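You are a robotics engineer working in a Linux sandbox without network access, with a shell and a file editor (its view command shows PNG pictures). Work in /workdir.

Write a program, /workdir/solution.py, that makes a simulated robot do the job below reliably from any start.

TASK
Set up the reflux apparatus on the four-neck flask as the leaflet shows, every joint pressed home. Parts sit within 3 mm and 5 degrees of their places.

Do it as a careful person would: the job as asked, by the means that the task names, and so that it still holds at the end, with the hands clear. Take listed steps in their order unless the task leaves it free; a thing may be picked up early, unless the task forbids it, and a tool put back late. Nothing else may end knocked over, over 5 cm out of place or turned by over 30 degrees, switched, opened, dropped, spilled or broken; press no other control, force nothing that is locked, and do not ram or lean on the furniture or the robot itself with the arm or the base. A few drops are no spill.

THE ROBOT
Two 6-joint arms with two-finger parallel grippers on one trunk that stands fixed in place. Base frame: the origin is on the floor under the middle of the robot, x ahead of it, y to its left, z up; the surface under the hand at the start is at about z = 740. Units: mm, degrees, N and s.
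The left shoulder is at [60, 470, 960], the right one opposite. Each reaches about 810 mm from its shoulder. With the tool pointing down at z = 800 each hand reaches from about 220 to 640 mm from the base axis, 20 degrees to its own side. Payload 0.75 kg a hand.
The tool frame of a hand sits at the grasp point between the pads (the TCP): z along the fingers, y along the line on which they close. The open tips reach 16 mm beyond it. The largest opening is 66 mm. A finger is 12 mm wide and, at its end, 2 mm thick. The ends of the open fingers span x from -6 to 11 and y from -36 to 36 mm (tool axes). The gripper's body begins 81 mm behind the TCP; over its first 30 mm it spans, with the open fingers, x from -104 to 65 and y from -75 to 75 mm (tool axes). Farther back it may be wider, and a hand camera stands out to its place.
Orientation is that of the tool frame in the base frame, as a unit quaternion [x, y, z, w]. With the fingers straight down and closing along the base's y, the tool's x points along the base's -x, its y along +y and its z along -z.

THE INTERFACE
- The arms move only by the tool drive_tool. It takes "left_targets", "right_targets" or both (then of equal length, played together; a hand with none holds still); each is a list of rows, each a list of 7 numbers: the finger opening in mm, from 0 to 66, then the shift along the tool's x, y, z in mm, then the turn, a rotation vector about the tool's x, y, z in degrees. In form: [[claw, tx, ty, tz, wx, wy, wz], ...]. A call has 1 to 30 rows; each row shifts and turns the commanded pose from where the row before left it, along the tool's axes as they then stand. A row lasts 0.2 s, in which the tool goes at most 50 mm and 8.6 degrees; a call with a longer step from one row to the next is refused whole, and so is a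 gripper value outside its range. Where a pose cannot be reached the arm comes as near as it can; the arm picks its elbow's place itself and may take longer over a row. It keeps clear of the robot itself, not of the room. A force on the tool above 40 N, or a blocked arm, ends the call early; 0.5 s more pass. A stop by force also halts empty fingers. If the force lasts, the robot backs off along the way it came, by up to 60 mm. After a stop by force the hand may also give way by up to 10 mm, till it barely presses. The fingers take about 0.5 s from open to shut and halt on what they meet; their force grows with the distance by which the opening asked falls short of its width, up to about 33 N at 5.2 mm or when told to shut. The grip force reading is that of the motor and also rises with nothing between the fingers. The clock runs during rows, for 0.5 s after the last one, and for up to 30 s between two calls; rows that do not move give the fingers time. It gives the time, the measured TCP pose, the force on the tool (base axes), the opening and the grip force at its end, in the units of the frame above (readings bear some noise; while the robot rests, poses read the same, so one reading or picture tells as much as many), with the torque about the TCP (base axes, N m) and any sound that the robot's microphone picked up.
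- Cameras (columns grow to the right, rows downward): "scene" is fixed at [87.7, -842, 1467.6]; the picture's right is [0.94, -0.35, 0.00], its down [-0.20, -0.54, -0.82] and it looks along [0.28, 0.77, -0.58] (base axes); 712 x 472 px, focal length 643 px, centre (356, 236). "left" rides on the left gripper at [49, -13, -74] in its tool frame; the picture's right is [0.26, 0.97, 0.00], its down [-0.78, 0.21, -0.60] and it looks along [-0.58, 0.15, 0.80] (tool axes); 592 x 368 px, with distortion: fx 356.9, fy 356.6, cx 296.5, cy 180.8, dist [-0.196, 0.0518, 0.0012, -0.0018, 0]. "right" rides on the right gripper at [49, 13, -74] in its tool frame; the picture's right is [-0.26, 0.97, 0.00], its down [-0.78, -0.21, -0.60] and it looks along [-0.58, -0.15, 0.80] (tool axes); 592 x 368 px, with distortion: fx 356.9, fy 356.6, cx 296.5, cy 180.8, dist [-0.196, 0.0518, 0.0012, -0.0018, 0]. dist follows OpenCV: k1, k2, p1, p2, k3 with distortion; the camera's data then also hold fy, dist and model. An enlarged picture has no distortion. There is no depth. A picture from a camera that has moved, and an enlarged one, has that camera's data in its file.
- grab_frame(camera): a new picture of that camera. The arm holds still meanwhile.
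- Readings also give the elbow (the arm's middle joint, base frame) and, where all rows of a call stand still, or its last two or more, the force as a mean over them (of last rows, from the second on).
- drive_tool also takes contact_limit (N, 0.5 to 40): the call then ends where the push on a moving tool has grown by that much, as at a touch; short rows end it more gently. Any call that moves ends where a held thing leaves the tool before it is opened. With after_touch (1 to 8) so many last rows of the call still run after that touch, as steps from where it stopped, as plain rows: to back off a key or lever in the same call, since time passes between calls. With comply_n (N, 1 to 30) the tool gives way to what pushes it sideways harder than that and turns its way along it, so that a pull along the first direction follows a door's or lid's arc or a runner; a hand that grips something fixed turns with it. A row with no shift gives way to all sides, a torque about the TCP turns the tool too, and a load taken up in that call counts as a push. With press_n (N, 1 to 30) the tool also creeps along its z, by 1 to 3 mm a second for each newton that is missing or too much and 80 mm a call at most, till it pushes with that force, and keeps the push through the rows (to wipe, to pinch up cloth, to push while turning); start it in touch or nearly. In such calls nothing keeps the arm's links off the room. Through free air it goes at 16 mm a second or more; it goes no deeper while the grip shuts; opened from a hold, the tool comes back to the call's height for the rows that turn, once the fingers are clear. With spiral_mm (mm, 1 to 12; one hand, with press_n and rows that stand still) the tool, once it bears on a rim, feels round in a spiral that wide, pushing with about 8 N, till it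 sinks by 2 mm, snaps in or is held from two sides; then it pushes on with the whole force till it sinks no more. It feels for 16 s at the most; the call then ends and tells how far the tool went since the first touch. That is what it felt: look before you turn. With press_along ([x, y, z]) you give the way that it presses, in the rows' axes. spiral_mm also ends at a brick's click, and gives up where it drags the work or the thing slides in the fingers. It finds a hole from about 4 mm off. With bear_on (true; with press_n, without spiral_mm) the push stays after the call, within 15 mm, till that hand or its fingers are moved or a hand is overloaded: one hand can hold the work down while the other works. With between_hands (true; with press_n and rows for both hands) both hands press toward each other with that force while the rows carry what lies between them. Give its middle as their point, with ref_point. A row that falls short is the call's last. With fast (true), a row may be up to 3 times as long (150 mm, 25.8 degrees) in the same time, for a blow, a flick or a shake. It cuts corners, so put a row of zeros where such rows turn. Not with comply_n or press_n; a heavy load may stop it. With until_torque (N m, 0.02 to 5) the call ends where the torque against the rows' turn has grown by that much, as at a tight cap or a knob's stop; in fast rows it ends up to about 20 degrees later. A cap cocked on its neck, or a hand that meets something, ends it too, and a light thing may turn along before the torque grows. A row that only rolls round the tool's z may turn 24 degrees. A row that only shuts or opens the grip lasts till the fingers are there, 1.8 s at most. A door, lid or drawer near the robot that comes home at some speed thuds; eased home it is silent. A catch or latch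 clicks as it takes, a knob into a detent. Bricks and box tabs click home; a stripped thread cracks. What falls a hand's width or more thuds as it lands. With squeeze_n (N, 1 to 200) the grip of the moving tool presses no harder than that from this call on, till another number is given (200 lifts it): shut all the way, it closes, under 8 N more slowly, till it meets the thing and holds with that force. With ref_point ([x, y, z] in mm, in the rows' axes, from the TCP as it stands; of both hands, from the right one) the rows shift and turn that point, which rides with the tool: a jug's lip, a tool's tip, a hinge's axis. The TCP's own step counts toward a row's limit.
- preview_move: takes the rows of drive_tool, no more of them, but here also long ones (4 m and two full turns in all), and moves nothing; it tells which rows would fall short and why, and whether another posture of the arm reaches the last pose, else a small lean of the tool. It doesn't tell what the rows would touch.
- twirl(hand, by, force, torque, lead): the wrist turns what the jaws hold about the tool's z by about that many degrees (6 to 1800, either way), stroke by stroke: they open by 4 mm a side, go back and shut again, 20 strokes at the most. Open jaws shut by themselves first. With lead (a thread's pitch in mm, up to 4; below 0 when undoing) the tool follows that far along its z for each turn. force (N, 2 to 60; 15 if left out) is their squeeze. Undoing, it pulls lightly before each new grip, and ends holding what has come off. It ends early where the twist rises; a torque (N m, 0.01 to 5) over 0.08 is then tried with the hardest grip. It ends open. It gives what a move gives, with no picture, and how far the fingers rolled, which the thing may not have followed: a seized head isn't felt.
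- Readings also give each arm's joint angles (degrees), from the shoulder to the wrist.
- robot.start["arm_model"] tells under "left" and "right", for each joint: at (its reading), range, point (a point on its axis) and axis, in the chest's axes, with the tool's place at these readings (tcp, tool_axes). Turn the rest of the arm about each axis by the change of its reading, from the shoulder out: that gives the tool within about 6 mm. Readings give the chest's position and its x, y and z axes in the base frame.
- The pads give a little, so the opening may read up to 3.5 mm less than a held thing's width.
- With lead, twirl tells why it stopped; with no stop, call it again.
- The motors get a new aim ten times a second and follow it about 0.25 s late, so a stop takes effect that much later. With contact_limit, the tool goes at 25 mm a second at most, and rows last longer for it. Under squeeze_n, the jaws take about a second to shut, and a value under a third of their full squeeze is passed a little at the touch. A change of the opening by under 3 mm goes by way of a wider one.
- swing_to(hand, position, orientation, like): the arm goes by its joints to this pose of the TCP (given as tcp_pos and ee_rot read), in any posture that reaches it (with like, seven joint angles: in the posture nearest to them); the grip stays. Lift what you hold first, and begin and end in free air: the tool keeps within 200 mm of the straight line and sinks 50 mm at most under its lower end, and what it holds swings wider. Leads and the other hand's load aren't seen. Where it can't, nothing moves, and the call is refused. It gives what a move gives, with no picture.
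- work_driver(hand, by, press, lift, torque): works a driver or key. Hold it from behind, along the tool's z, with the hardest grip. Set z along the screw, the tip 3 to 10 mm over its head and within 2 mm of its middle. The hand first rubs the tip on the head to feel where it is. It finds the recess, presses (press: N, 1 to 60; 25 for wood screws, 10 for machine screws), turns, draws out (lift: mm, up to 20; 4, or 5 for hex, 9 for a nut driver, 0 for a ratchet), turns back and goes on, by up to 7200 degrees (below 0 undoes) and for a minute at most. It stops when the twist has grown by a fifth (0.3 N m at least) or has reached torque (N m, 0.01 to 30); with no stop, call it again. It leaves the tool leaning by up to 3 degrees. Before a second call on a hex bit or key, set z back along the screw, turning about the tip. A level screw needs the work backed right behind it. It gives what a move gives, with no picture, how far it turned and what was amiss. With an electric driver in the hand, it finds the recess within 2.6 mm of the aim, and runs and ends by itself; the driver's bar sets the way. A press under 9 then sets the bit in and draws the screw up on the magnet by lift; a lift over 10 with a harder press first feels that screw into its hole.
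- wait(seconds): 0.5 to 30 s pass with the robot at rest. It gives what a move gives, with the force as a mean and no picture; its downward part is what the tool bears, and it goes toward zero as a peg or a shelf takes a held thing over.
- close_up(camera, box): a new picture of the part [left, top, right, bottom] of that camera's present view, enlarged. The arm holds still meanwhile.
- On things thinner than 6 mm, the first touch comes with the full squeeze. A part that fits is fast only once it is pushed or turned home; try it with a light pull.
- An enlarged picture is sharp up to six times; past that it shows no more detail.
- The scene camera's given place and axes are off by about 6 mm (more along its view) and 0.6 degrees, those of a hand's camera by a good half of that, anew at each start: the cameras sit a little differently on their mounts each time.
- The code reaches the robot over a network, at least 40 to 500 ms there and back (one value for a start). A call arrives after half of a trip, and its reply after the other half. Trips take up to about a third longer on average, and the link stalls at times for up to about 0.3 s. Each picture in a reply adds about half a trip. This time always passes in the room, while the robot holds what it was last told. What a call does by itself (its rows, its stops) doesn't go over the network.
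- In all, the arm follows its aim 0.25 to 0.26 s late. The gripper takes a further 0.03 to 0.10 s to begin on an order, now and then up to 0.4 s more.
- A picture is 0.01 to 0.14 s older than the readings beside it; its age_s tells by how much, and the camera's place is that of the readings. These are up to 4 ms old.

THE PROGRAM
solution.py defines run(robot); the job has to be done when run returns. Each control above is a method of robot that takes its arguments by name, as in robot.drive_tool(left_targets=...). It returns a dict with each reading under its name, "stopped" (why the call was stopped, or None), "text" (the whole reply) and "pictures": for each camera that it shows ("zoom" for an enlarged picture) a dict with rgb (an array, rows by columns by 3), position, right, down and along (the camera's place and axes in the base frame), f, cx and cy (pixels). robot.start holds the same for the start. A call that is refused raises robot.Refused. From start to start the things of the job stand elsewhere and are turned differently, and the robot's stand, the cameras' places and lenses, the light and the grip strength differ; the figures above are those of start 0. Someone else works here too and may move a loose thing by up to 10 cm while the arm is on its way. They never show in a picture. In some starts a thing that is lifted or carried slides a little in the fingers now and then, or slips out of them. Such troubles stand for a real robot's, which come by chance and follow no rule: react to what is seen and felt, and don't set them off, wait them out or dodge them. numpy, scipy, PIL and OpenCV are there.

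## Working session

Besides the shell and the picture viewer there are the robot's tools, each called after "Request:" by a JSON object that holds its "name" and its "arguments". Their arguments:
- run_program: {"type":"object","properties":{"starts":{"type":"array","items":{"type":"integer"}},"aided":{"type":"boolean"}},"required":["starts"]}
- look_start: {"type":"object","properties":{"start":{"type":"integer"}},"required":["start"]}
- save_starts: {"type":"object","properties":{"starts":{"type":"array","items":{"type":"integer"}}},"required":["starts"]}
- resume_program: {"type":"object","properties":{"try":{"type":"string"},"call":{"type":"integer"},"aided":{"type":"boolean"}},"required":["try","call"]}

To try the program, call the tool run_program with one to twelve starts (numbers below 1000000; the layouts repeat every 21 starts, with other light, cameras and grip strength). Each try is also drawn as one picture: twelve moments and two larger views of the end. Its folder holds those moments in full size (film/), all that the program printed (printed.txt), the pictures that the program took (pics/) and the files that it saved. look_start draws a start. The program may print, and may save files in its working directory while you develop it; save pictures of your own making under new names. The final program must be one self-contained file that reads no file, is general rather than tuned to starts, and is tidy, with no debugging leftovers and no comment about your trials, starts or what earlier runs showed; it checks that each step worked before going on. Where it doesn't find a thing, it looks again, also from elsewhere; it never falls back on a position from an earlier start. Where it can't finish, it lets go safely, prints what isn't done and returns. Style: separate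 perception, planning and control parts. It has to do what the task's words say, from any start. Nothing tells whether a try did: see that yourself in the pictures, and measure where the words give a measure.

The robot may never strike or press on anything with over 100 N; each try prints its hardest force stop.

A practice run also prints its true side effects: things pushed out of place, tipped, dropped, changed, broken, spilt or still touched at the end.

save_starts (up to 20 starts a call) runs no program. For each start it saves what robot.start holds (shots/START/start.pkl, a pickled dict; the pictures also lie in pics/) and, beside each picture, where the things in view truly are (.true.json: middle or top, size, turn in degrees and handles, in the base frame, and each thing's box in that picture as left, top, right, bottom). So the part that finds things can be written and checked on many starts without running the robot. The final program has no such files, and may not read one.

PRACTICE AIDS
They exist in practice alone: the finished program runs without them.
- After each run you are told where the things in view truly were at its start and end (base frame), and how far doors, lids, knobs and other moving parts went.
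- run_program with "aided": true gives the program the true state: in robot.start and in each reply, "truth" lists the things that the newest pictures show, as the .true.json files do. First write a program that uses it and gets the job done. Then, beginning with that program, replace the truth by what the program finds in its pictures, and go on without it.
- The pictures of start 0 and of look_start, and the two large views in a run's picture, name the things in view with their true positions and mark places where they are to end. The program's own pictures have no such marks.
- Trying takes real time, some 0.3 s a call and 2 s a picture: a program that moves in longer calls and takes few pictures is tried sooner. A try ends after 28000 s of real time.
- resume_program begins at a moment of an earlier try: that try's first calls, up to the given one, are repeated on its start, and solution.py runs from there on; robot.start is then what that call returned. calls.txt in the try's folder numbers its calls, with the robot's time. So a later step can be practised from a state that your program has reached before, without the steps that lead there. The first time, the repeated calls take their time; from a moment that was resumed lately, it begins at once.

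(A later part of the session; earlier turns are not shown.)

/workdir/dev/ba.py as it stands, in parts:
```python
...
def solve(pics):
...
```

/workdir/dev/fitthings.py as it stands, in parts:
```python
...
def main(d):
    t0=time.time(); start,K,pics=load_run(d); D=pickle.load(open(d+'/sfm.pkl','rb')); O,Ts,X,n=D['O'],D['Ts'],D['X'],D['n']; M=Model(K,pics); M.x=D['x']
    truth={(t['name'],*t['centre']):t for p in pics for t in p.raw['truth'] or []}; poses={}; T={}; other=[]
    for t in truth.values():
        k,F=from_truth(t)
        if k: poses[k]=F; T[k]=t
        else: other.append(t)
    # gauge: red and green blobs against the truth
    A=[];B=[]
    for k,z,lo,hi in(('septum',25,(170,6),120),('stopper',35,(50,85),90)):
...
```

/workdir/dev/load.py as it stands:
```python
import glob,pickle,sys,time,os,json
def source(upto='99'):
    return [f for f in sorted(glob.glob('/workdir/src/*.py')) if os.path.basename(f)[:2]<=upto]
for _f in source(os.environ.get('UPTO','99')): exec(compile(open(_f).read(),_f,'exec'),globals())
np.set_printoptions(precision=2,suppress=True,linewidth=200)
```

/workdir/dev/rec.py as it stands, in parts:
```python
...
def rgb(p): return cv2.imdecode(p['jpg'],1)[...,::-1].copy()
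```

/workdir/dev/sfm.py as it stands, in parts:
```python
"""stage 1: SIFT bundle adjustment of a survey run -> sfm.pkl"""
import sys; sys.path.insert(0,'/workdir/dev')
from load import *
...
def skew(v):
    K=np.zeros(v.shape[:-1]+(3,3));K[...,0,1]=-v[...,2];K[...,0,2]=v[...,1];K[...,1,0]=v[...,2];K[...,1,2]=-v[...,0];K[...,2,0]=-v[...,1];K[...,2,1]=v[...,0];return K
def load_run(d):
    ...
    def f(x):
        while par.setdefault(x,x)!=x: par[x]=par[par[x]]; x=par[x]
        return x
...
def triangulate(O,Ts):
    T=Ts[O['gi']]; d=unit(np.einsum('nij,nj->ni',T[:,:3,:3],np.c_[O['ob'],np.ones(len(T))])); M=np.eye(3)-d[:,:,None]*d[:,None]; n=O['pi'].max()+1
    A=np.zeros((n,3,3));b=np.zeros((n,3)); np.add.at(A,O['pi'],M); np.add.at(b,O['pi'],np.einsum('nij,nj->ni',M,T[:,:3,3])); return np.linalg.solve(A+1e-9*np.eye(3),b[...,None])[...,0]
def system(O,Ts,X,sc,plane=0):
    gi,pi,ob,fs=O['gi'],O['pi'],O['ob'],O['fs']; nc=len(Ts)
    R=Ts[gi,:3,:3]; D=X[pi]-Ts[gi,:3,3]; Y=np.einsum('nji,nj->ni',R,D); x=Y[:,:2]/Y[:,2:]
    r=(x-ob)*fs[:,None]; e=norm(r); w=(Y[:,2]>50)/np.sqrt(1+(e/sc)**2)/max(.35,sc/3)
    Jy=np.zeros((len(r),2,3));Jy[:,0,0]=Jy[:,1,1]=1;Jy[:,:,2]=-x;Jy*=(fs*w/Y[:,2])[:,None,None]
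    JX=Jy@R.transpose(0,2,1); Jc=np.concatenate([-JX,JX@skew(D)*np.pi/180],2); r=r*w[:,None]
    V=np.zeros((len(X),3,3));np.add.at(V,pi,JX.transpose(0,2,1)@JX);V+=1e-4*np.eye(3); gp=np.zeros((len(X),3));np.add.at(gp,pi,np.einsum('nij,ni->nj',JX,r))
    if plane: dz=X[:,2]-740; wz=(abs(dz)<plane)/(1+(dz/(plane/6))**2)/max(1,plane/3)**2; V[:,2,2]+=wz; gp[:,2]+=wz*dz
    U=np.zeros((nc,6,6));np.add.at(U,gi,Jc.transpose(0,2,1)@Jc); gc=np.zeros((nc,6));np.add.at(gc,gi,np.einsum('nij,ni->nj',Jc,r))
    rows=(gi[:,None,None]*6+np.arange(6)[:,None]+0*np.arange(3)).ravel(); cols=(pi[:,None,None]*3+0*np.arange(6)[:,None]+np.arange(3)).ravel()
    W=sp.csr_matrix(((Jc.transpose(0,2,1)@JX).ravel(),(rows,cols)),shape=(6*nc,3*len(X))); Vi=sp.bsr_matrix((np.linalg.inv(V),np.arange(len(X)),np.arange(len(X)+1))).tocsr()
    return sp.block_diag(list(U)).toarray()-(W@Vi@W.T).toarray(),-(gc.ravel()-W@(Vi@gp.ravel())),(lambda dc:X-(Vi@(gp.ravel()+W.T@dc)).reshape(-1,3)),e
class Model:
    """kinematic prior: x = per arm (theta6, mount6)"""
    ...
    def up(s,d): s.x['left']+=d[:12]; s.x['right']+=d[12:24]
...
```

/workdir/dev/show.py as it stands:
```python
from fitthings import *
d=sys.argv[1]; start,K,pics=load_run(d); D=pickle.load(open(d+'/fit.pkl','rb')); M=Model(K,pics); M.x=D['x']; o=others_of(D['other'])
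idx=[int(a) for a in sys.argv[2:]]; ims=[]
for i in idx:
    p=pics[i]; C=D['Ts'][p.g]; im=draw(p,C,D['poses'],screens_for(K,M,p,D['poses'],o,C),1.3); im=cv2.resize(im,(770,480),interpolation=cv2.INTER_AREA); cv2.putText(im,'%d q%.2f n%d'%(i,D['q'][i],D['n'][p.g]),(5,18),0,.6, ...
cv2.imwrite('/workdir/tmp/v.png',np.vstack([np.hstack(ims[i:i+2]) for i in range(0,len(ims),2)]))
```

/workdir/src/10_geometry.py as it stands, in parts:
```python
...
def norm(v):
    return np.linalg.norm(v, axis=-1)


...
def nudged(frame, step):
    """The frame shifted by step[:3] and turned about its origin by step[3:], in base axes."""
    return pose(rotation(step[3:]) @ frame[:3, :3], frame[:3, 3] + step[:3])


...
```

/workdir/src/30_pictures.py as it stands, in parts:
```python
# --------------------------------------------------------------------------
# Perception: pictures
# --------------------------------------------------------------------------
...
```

View /workdir/tmp/v.png

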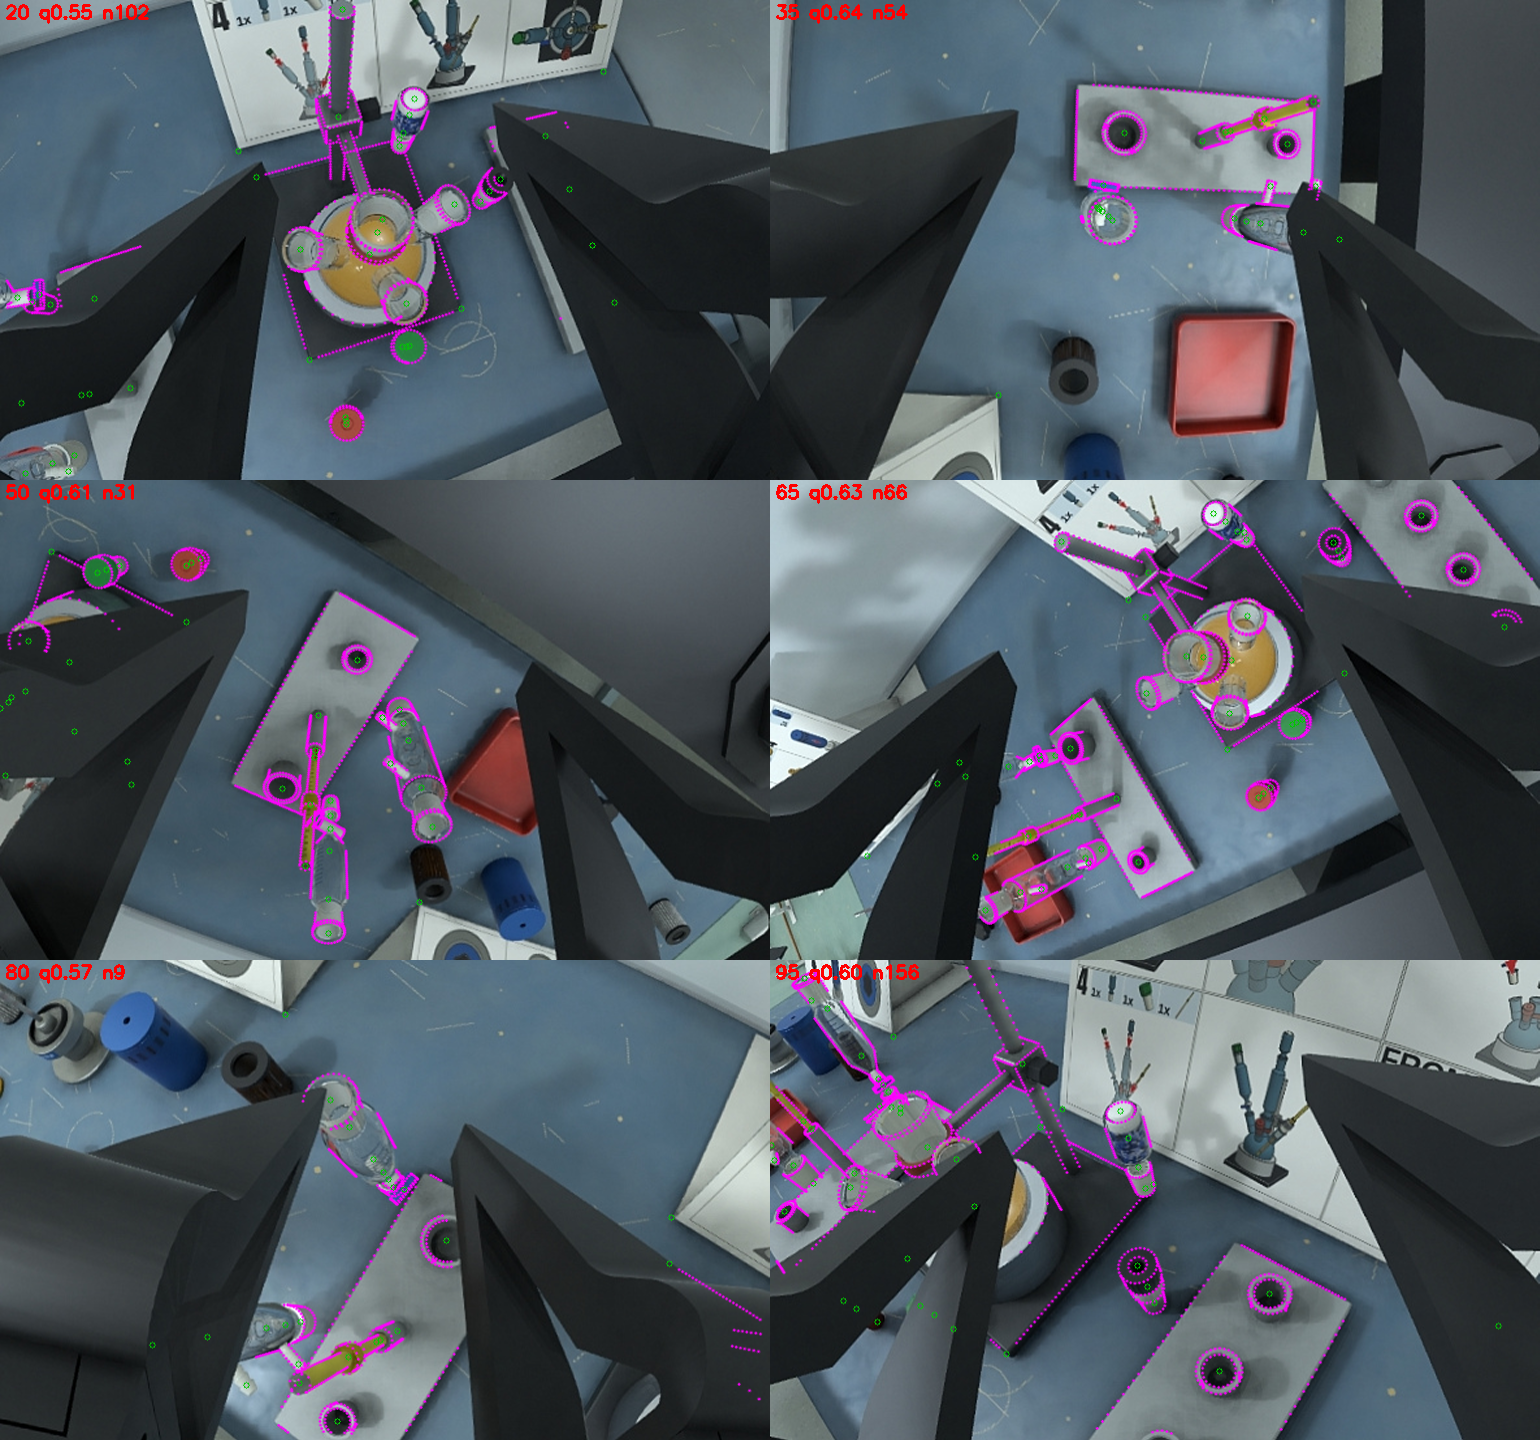

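```bash
cd /workdir && export OMP_NUM_THREADS=1 OPENBLAS_NUM_THREADS=1; cat tmp/sfm?.log | grep runs | cut -c1-20,60-; lscpu | grep -E "Model name|Thread|L2|L3"; pgrep -f sfm.py; (python3 dev/fitthings.py runs/018_start1009 runs/019_start10* > tmp/fit1.log 2>&1 &) ; cat > tmp/bench.py <<'E'
import numpy as np,time
from scipy.linalg.blas import sgemm
for C,M in((32,20000),(48,5400),(64,1568)):
    X=np.random.rand(M+200,C).astype('f4'); W=np.random.rand(9,C,C).astype('f4'); Y=np.zeros((M,C),'f4'); offs=[0,1,2,50,51,52,100,101,102]
    for ch in(256,512,1024,4096,M):
        t=time.process_time()
        for _ in range(20):
            for a in range(0,M,ch):
                y=Y[a:a+ch].T; n=y.shape[1]
                for k,o in enumerate(offs): sgemm(1.,W[k].T,X[a+o:a+o+n].T,float(k>0),y,0,0,1)
        t1=time.process_time()-t; t=time.process_time(); G=np.zeros((9,C,C),'f4')
        for _ in range(20):
            for a in range(0,M,ch):
                y=Y[a:a+ch].T; n=y.shape[1]
                for k,o in enumerate(offs): sgemm(1.,y,X[a+o:a+o+n].T,1.,G[k].T,0,1,1)
        print(C,ch,round(20*M*C*C*18/t1/1e9),round(20*M*C*C*18/(time.process_time()-t)/1e9),end=' | ')
    print()
E
python3 tmp/bench.py
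```

```text
runs/019_start1010 f7)) last 10641 0.83 0.29 views 72 weak 3 scene 405 72
runs/019_start1011 f93)) last 11205 0.81 0.29 views 75 weak 13 scene 1747 65
runs/019_start1012 f41)) last 9764 0.81 0.32 views 73 weak 10 scene 910 46
runs/019_start1013 f34)) last 7603 0.82 0.29 views 73 weak 9 scene 562 59
runs/019_start1014 f25)) last 9611 0.83 0.31 views 73 weak 5 scene 1289 71
runs/019_start1015 f45)) last 5142 0.84 0.25 views 60 weak 13 scene 932 30
runs/020_start1019 f87)) last 10132 0.84 0.27 views 73 weak 9 scene 1196 77
runs/020_start1020 f74)) last 9098 0.83 0.28 views 71 weak 7 scene 1016 53
runs/020_start1021 f3)) last 9019 0.85 0.28 views 72 weak 10 scene 655 37
runs/020_start1022 f9)) last 9298 0.81 0.3 views 71 weak 7 scene 487 54
runs/020_start1023 f54)) last 10652 0.85 0.26 views 68 weak 13 scene 1836 70
runs/020_start1024 f22)) last 9469 0.83 0.28 views 73 weak 8 scene 1529 53
3347
3349
32 256 53 52 | 32 512 62 56 | 32 1024 52 37 | 32 4096 59 28 | 32 20000 51 28 | 
48 256 68 51 | 48 512 67 49 | 48 1024 71 49 | 48 4096 68 49 | 48 5400 70 46 | 
64 256 67 55 | 64 512 78 57 | 64 1024 80 59 | 64 4096 84 59 | 64 1568 82 59 | bash: lscpu: command not found
```

```bash
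cd /workdir && cat > dev/net.py <<'E'
import numpy as np
from scipy.linalg.blas import sgemm
CH=[32,48,64,64]; NB=[1,2,2,2]; OFFS=[(i,j) for i in range(3) for j in range(3)]
def init(nl,rng):
    P={}
    def add(n,k,a,b,g=1.): P[n]=(rng.normal(size=(k*a,b))*g*np.sqrt(2/(k*a))).astype('f4'); P[n+'b']=np.zeros(b,'f4')
    add('stem',9,48,CH[0],.7)
    for l,c in enumerate(CH):
        if l: add(f'down{l}',1,4*CH[l-1],c)
        for b in range(NB[l]): add(f'enc{l}{b}',9,c,c,.4)
    for l in(2,1,0): add(f'up{l}',1,CH[l+1],4*CH[l],.4); add(f'dec{l}',9,CH[l],CH[l],.4)
    add('hid',1,CH[0],96); add('out',1,96,nl,.05); P['outb']-=7; return P
def s2d(x,k): B,H,W,C=x.shape; return x.reshape(B,H//k,k,W//k,k*C).transpose(0,1,3,2,4).reshape(B,H//k,W//k,k*k*C)
def d2s(x,k): B,H,W,C=x.shape; return x.reshape(B,H,W,k,C//k).transpose(0,1,3,2,4).reshape(B,H*k,W*k,C//k//k)
def padded(x,relu):
    B,H,W,C=x.shape; n=B*(H+1)*(W+1); buf=np.zeros((n+2*(W+2),C),'f4'); v=buf[W+2:W+2+n].reshape(B,H+1,W+1,C)[:,:H,:W]
    if relu: np.maximum(x,0,out=v)
    else: v[:]=x
    return buf,v
def shifted_gemm(buf,Ws,shape):
    B,H,W=shape; n=B*(H+1)*(W+1); Y=np.empty((n,Ws.shape[2]),'f4'); offs=[i*(W+1)+j for i,j in OFFS]; WT=[w.T for w in Ws]
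    for a in range(0,n,512):
        y=Y[a:a+512].T; m=y.shape[1]
        for k,o in enumerate(offs): sgemm(1.,WT[k],buf[a+o:a+o+m].T,float(k>0),y,0,0,1)
    return Y.reshape(B,H+1,W+1,-1)[:,:H,:W]
def forward(P,img):
    """returns logits and a function that takes their gradient"""
    G={}
    def c3(n,x,res=True):
        buf,v=padded(x,res); Ws=P[n].reshape(9,x.shape[3],-1); y=shifted_gemm(buf,Ws,x.shape[:3])+P[n+'b']
        if res: y+=x
        def back(g):
            B,H,W,_=g.shape; gb,_=padded(g,False); N=B*(H+1)*(W+1); D=np.zeros_like(Ws); DT=[d.T for d in D]; offs=[i*(W+1)+j for i,j in OFFS]
            for a in range(0,N,512):
                y=gb[W+2+a:W+2+min(a+512,N)].T; m=y.shape[1]
                for k,o in enumerate(offs): sgemm(1.,y,buf[a+o:a+o+m].T,1.,DT[k],0,1,1)
            G[n]=D.reshape(P[n].shape); G[n+'b']=np.ones(len(gb),'f4')@gb
            if res: r=shifted_gemm(gb,np.ascontiguousarray(Ws[::-1].transpose(0,2,1)),x.shape[:3])*(x>0); r+=g; return r
        return y,back
    def c1(n,x):
        a=np.maximum(x,0).reshape(-1,x.shape[3]); y=a@P[n]; y+=P[n+'b']
        def back(g):
            g=g.reshape(len(a),-1); G[n]=a.T@g; G[n+'b']=np.ones(len(g),'f4')@g; r=g@P[n].T; r*=a>0; return r.reshape(x.shape)
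        return y.reshape(*x.shape[:3],-1),back
    K={}; x,K['stem']=c3('stem',s2d(img,4),False); E=[]
    for l in range(4):
        if l: x,K[f'down{l}']=c1(f'down{l}',s2d(x,2))
        for b in range(NB[l]): x,K[f'enc{l}{b}']=c3(f'enc{l}{b}',x)
        E.append(x)
    for l in(2,1,0):
        u,K[f'up{l}']=c1(f'up{l}',x); x,K[f'dec{l}']=c3(f'dec{l}',E[l]+d2s(u,2))
    x,K['hid']=c1('hid',x); x,K['out']=c1('out',x)
    def backward(g):
        g=K['hid'](K['out'](g)); S=[]
        for l in(0,1,2): g=K[f'dec{l}'](g); S.append(g); g=K[f'up{l}'](s2d(g,2))
        for l in(3,2,1,0):
            if l<3: g=g+S[l]
            for b in range(NB[l])[::-1]: g=K[f'enc{l}{b}'](g)
            if l: g=d2s(K[f'down{l}'](g),2)
        K['stem'](g); return G
    return x,backward
def prep(rgb): return (np.sqrt(rgb.astype('f4'))-10)*np.float32(.35)
def orth(G):
    X=G.T if G.shape[0]>G.shape[1] else G; X=X/(np.linalg.norm(X)+1e-12)
    for _ in range(5): A=X@X.T; X=3.4445*X+(-4.775*A+2.0315*A@A)@X
    return X.T if G.shape[0]>G.shape[1] else X
class Opt:
    def __init__(s,P): s.m={k:np.zeros_like(v) for k,v in P.items()}; s.v={k:np.zeros_like(v) for k,v in P.items()}; s.t=0; s.n=None
    def step(s,P,G,lr,wd=.02):
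        s.t+=1; n=np.sqrt(sum(float((g*g).sum()) for g in G.values())); s.n=n if s.n is None else .98*s.n+.02*min(n,2*s.n); c=np.float32(min(1,1.5*s.n/n))
        for k,g in G.items():
            g=g*c
            if g.ndim==2 and k!='out': s.m[k]=.95*s.m[k]+g; P[k]*=np.float32(1-lr*wd); P[k]-=np.float32(lr*max(1,g.shape[1]/g.shape[0])**.5)*orth(g+.95*s.m[k])
            else: s.m[k]=.9*s.m[k]+.1*g; s.v[k]=.995*s.v[k]+.005*g*g; P[k]-=np.float32(lr*.25)*s.m[k]/np.float32(1-.9**s.t)/(np.sqrt(s.v[k]/np.float32(1-.995**s.t))+np.float32(1e-8))
if __name__=='__main__':
    import time; rng=np.random.default_rng(0); P=init(48,rng); P['out']*=20; print(sum(v.size for v in P.values()))
    x=rng.normal(size=(2,64,96,3)).astype('f4'); y,b=forward(P,x); g=rng.normal(size=y.shape).astype('f4'); G=b(g)
    for k in('stem','enc10','down2','up1','dec0','enc31b','hid'):
        d=G[k]/np.linalg.norm(G[k])*.003; f=lambda s:(forward({**P,k:P[k]+s*d},x)[0].astype(float)*g).sum(); print(k,(f(1)-f(-1))/2,(G[k]*d).sum())
    x=rng.normal(size=(8,192,192,3)).astype('f4'); O=Opt(P); t=time.process_time()
    for _ in range(5): y,b=forward(P,x); G=b(y)
    print((time.process_time()-t)/5); t=time.process_time(); O.step(P,G,.01); print(time.process_time()-t)
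E
export OMP_NUM_THREADS=1 OPENBLAS_NUM_THREADS=1 MALLOC_TRIM_THRESHOLD_=2000000000 MALLOC_MMAP_THRESHOLD_=2000000000; python3 dev/net.py; cat tmp/fit1.log; pgrep -f sfm.py
```

```text
357552
stem 14.19185643173364 14.208871
enc10 3.9485909172202014 3.976862
down2 1.3395268032044783 1.3452805
up1 1.6406282075614627 1.6423544
dec0 7.828301962584419 7.8657618
enc31b 0.049685832129853225 0.04985532
hid 2.7198863113534912 2.7209992
0.19447298619999998
0.013964101000000007
runs/018_start1009 113 shift [[0.2, -3.0, -2.1], [0.4, -5.6, 2.0]] holder 0 0.31 0.28 rack 0 0.56 0.56 liquid [399.3 -50.4 803.8] stand [400.2 -50.2] 0.0 [0.65 0.65 0.64 0.39 0.36 0.36] quality [0.4  0.55 0.6 ] {'hold': [-0.6, 0.6, -0.6]}
runs/019_start1010 87 shift [[0.3, -2.6, -1.6], [-0.7, -0.1, -0.2]] holder 0 0.58 0.43 rack 0 0.48 0.48 liquid [ 449.2 -100.5  804.4] stand [ 450.1 -100. ] -0.1 [0.53 0.53 0.53 0.31 0.3  0.29] adapter [0.63 0.34 0.29 0.25 0.22 0.18 0.16] [-0.5  0.3 -1. ] 86.1 86 quality [0.44 0.51 0.57] {'hold': [0.6, 0.5, -0.8]}
runs/019_start1011 75 shift [[-4.8, -2.2, -3.2], [-3.8, -2.0, -1.5]] holder 0 0.41 0.29 rack 0 0.53 0.53 liquid [450.1  99.9 803.5] stand [450.4 100.2] -0.0 [0.59 0.59 0.59 0.35 0.35 0.35] quality [0.   0.49 0.55] {'funn': [0.7, 0.1, 0.9]}
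runs/019_start1012 95 shift [[1.2, 4.3, -4.3], [3.6, 5.7, -1.1]] holder 0 0.28 0.24 rack 0 0.56 0.56 liquid [452.1  50.7 801.4] stand [450.7  49.7] -0.4 [0.62 0.62 0.61 0.37 0.35 0.34] funnel [0.39 0.32 0.28 0.22 0.2  0.19 0.17] [ 2.9 -1.1  0.2] 91.4 92 quality [0.38 0.48 0.54] {'funn': [-0.6, 0.0, 1.2], 'cond': [1.0, 0.4, 0.9], 'ther': [-1.6, 0.6, -0.3], 'hold': [1.5, -0.3, -0.3]}
```

```bash
cd /workdir && export OMP_NUM_THREADS=1 OPENBLAS_NUM_THREADS=1; (python3 dev/fitthings.py runs/020_start10* > tmp/fit2.log 2>&1 &) ; python3 dev/show.py runs/019_start1012 22 37 52 67 82 97
```

```text
(no output)
```

View /workdir/tmp/v.png

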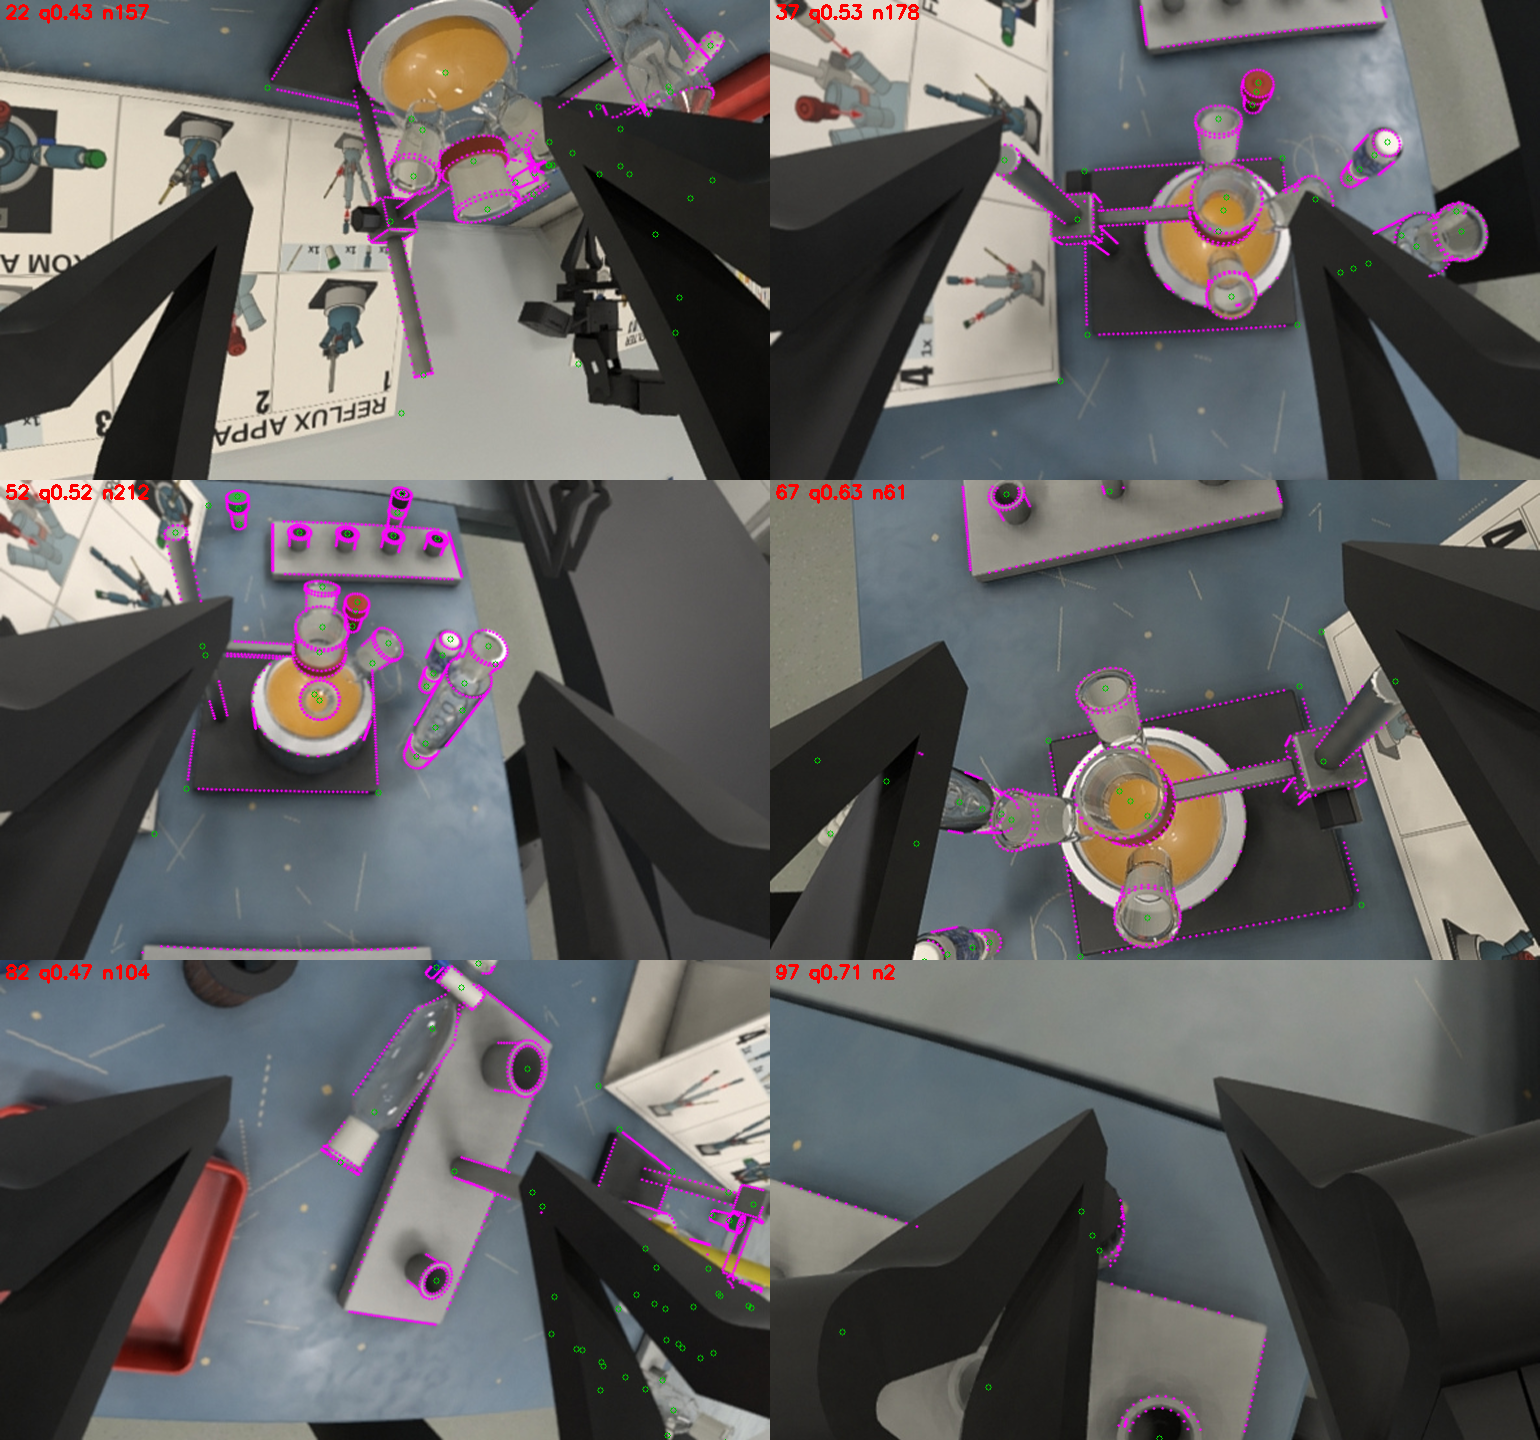

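```bash
cd /workdir && export OMP_NUM_THREADS=1 OPENBLAS_NUM_THREADS=1; cat > tmp/lens.py <<'E'
import sys; sys.path.insert(0,'/workdir/dev')
from fitthings import *
print({(c,p['f'],p['cx'],p['cy'],tuple(p.get('dist',[]))) for i in range(20) for c,p in pickle.load(open(f'shots/{i}/start.pkl','rb'))['pictures'].items()})
for d in sys.argv[1:]:
    start,K,pics=load_run(d); D=pickle.load(open(d+'/sfm.pkl','rb')); O,Ts,X=D['O'],D['Ts'],D['X']; M=Model(K,pics); M.x=D['x']; ob0=O['ob'].copy()
    cam=np.array([['left','right','scene'].index(p.camera) for p in pics])[O['ci']]; wide=np.array([p.raw['box'] is None for p in pics])[O['ci']]; a=np.zeros((3,4)); n=6*len(Ts); r2=(ob0**2).sum(1,keepdims=True)
    B=np.stack([ob0,ob0*r2,ob0*0+[1,0],ob0*0+[0,1]],2)
    for it in range(7):
        ob=ob0+np.einsum('nij,nj->ni',B,a[cam]); gi,pi,fs=O['gi'],O['pi'],O['fs']
        R=Ts[gi,:3,:3]; Dd=X[pi]-Ts[gi,:3,3]; Y=np.einsum('nji,nj->ni',R,Dd); x=Y[:,:2]/Y[:,2:]; r=(x-ob)*fs[:,None]; e=norm(r); w=(Y[:,2]>50)/np.sqrt(1+(e/.7)**2)/.35
        Jy=np.zeros((len(r),2,3));Jy[:,0,0]=Jy[:,1,1]=1;Jy[:,:,2]=-x;Jy*=(fs*w/Y[:,2])[:,None,None]; JX=Jy@R.transpose(0,2,1); Jc=np.concatenate([-JX,JX@skew(Dd)*np.pi/180,-B*(fs*w)[:,None,None]],2)
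        rows=np.arange(2*len(r)).reshape(-1,2,1); cols=np.c_[gi[:,None]*6+np.arange(6),n+24+cam[:,None]*4+np.arange(4)][:,None]; N=n+36
        A=sp.csr_matrix((Jc.ravel(),((rows+0*cols).ravel(),(cols+0*rows).ravel())),shape=(2*len(r),N)); cols=(pi[:,None]*3+np.arange(3))[:,None]; P=sp.csr_matrix((JX.ravel(),((rows+0*cols).ravel(),(cols+0*rows).ravel())),shape=(2*len(r),3*len(X)))
        V=np.zeros((len(X),3,3));np.add.at(V,pi,JX.transpose(0,2,1)@JX);V+=1e-4*np.eye(3); Vi=sp.bsr_matrix((np.linalg.inv(V),np.arange(len(X)),np.arange(len(X)+1))).tocsr(); rr=(r*w[:,None]).ravel(); W=A.T@P
        H=(A.T@A-W@Vi@W.T).toarray(); g=-(A.T@rr-W@(Vi@(P.T@rr))); M.add(H,g,Ts,n); i=np.arange(n+24,N); H[i,i]+=1/.03**2; g[i]-=a.ravel()/.03**2
        dd=np.linalg.solve(H,g); X=X-(Vi@(P.T@rr+W.T@dd)).reshape(-1,3); M.up(dd[n:]); Ts[:]=[nudged(C,v) for C,v in zip(Ts,dd[:n].reshape(-1,6))]; a+=dd[n+24:].reshape(3,4)
        if it in(0,6): print('median',np.median(e).round(3),end=' ')
    print(d,(a*100).round(2).tolist(),(np.sqrt(np.diag(np.linalg.inv(H))[i])*100).round(2)[[0,1,2,8,9,10]])
E
python3 tmp/lens.py runs/019_start1012 runs/019_start1010 runs/018_start1009
```

```text
{('scene', 427.7, 356.0, 236.0, ()), ('left', 356.9, 296.5, 180.8, (np.float64(-0.196), np.float64(0.0518), np.float64(0.0012), np.float64(-0.0018), np.float64(0.0))), ('right', 356.9, 296.5, 180.8, (np.float64(-0.196), np.float64(0.0518), np.float64(0.0012), np.float64(-0.0018), np.float64(0.0))), ('scene', 566.7, 356.0, 236.0, ()), ('scene', 643.2, 356.0, 236.0, ()), ('scene', 648.4, 356.0, 236.0, ()), ('scene', 476.4, 356.0, 236.0, ()), ('scene', 625.7, 356.0, 236.0, ()), ('scene', 523.9, 356.0, 236.0, ()), ('scene', 601.4, 356.0, 236.0, ()), ('scene', 606.2, 356.0, 236.0, ())}
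median 0.302 median 0.308 runs/019_start1012 [[-0.69, -0.39, -0.07, 0.14], [-0.8, -0.31, 0.07, 0.05], [-2.01, -2.92, -0.51, 0.04]] [0.06 0.04 0.03 0.29 0.7  0.29]
median 0.275 median 0.283 runs/019_start1010 [[-0.92, -0.41, 0.07, 0.02], [-0.84, -0.38, 0.11, 0.06], [-1.39, 1.25, 0.72, 0.39]] [0.12 0.07 0.06 0.36 1.63 0.65]
median 0.271 median 0.278 runs/018_start1009 [[-0.79, -0.41, -0.07, -0.01], [-1.01, -0.43, 0.07, 0.08], [-3.01, -1.44, 0.44, 0.05]] [0.07 0.04 0.03 0.29 0.23 0.11]
```

```bash
cd /workdir && export OMP_NUM_THREADS=1 OPENBLAS_NUM_THREADS=1; sed -i '3d' tmp/lens.py; sed -i "s/if it in(0,6): print('median',np.median(e).round(3),end=' ')/if it in(0,6): print('median',np.median(e).round(3),'cost',np.log1p((np.minimum(e,5)\/.7)**2).sum().round(),end=' ')/" tmp/lens.py; python3 tmp/lens.py runs/019_start1012; sed 's/\.03\*\*2/.00001**2/g' tmp/lens.py > tmp/lens0.py; python3 tmp/lens0.py runs/019_start1012; cat tmp/fit?.log | cut -c1-330 | tail -n +5
```

```text
median 0.302 cost 6712.0 median 0.308 cost 6434.0 runs/019_start1012 [[-0.69, -0.39, -0.07, 0.14], [-0.8, -0.31, 0.07, 0.05], [-2.01, -2.92, -0.51, 0.04]] [0.06 0.04 0.03 0.29 0.7  0.29]
median 0.302 cost 6712.0 median 0.307 cost 6469.0 runs/019_start1012 [[-0.0, -0.0, -0.0, 0.0], [-0.0, 0.0, 0.0, 0.0], [-0.0, -0.0, -0.0, -0.0]] [0. 0. 0. 0. 0. 0.]
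runs/019_start1013 65 shift [[-1.6, -2.2, -5.8], [-2.9, 10.3, -0.7]] holder 0 0.19 0.17 rack 0 0.23 0.23 liquid [449.    4.2 802.8] stand [449.5   4. ] 0.3 [0.63 0.62 0.61 0.38 0.36 0.35] stopper [0.62 0.3  0.26 0.23 0.2  0.18 0.14] [ 1.9  2.7 -0.3] 82.3 82 quality [0.2  0.29 0.4 ] {'sept': [-0.0, 1.8, 0.0], 'adap': [0.2, -1.7, 
runs/019_start1014 90 shift [[-7.4, -8.3, 3.0], [-3.1, -2.3, -1.1]] holder 0 0.47 0.34 rack 0 0.55 0.55 liquid [449.   98.9 805.9] stand [449.9  99.9] 0.0 [0.51 0.51 0.49 0.32 0.32 0.29] quality [0.21 0.49 0.55] {}
runs/019_start1015 106 shift [[-3.0, -4.0, -5.5], [-5.5, -6.0, -3.0]] holder 0 0.33 0.3 rack 0 0.51 0.51 liquid [ 450.1 -200.2  804.5] stand [ 450.5 -199.9] 0.0 [0.68 0.68 0.66 0.4  0.4  0.38] funnel [0.41 0.38 0.37 0.32 0.27 0.22 0.21] [ 0.8  0.8 -0.4] 36.1 36 condenser [0.46 0.3  0.26 0.25 0.23 0.23 0.2 ] [ 0.1  0.  -0.5] 74.8
```

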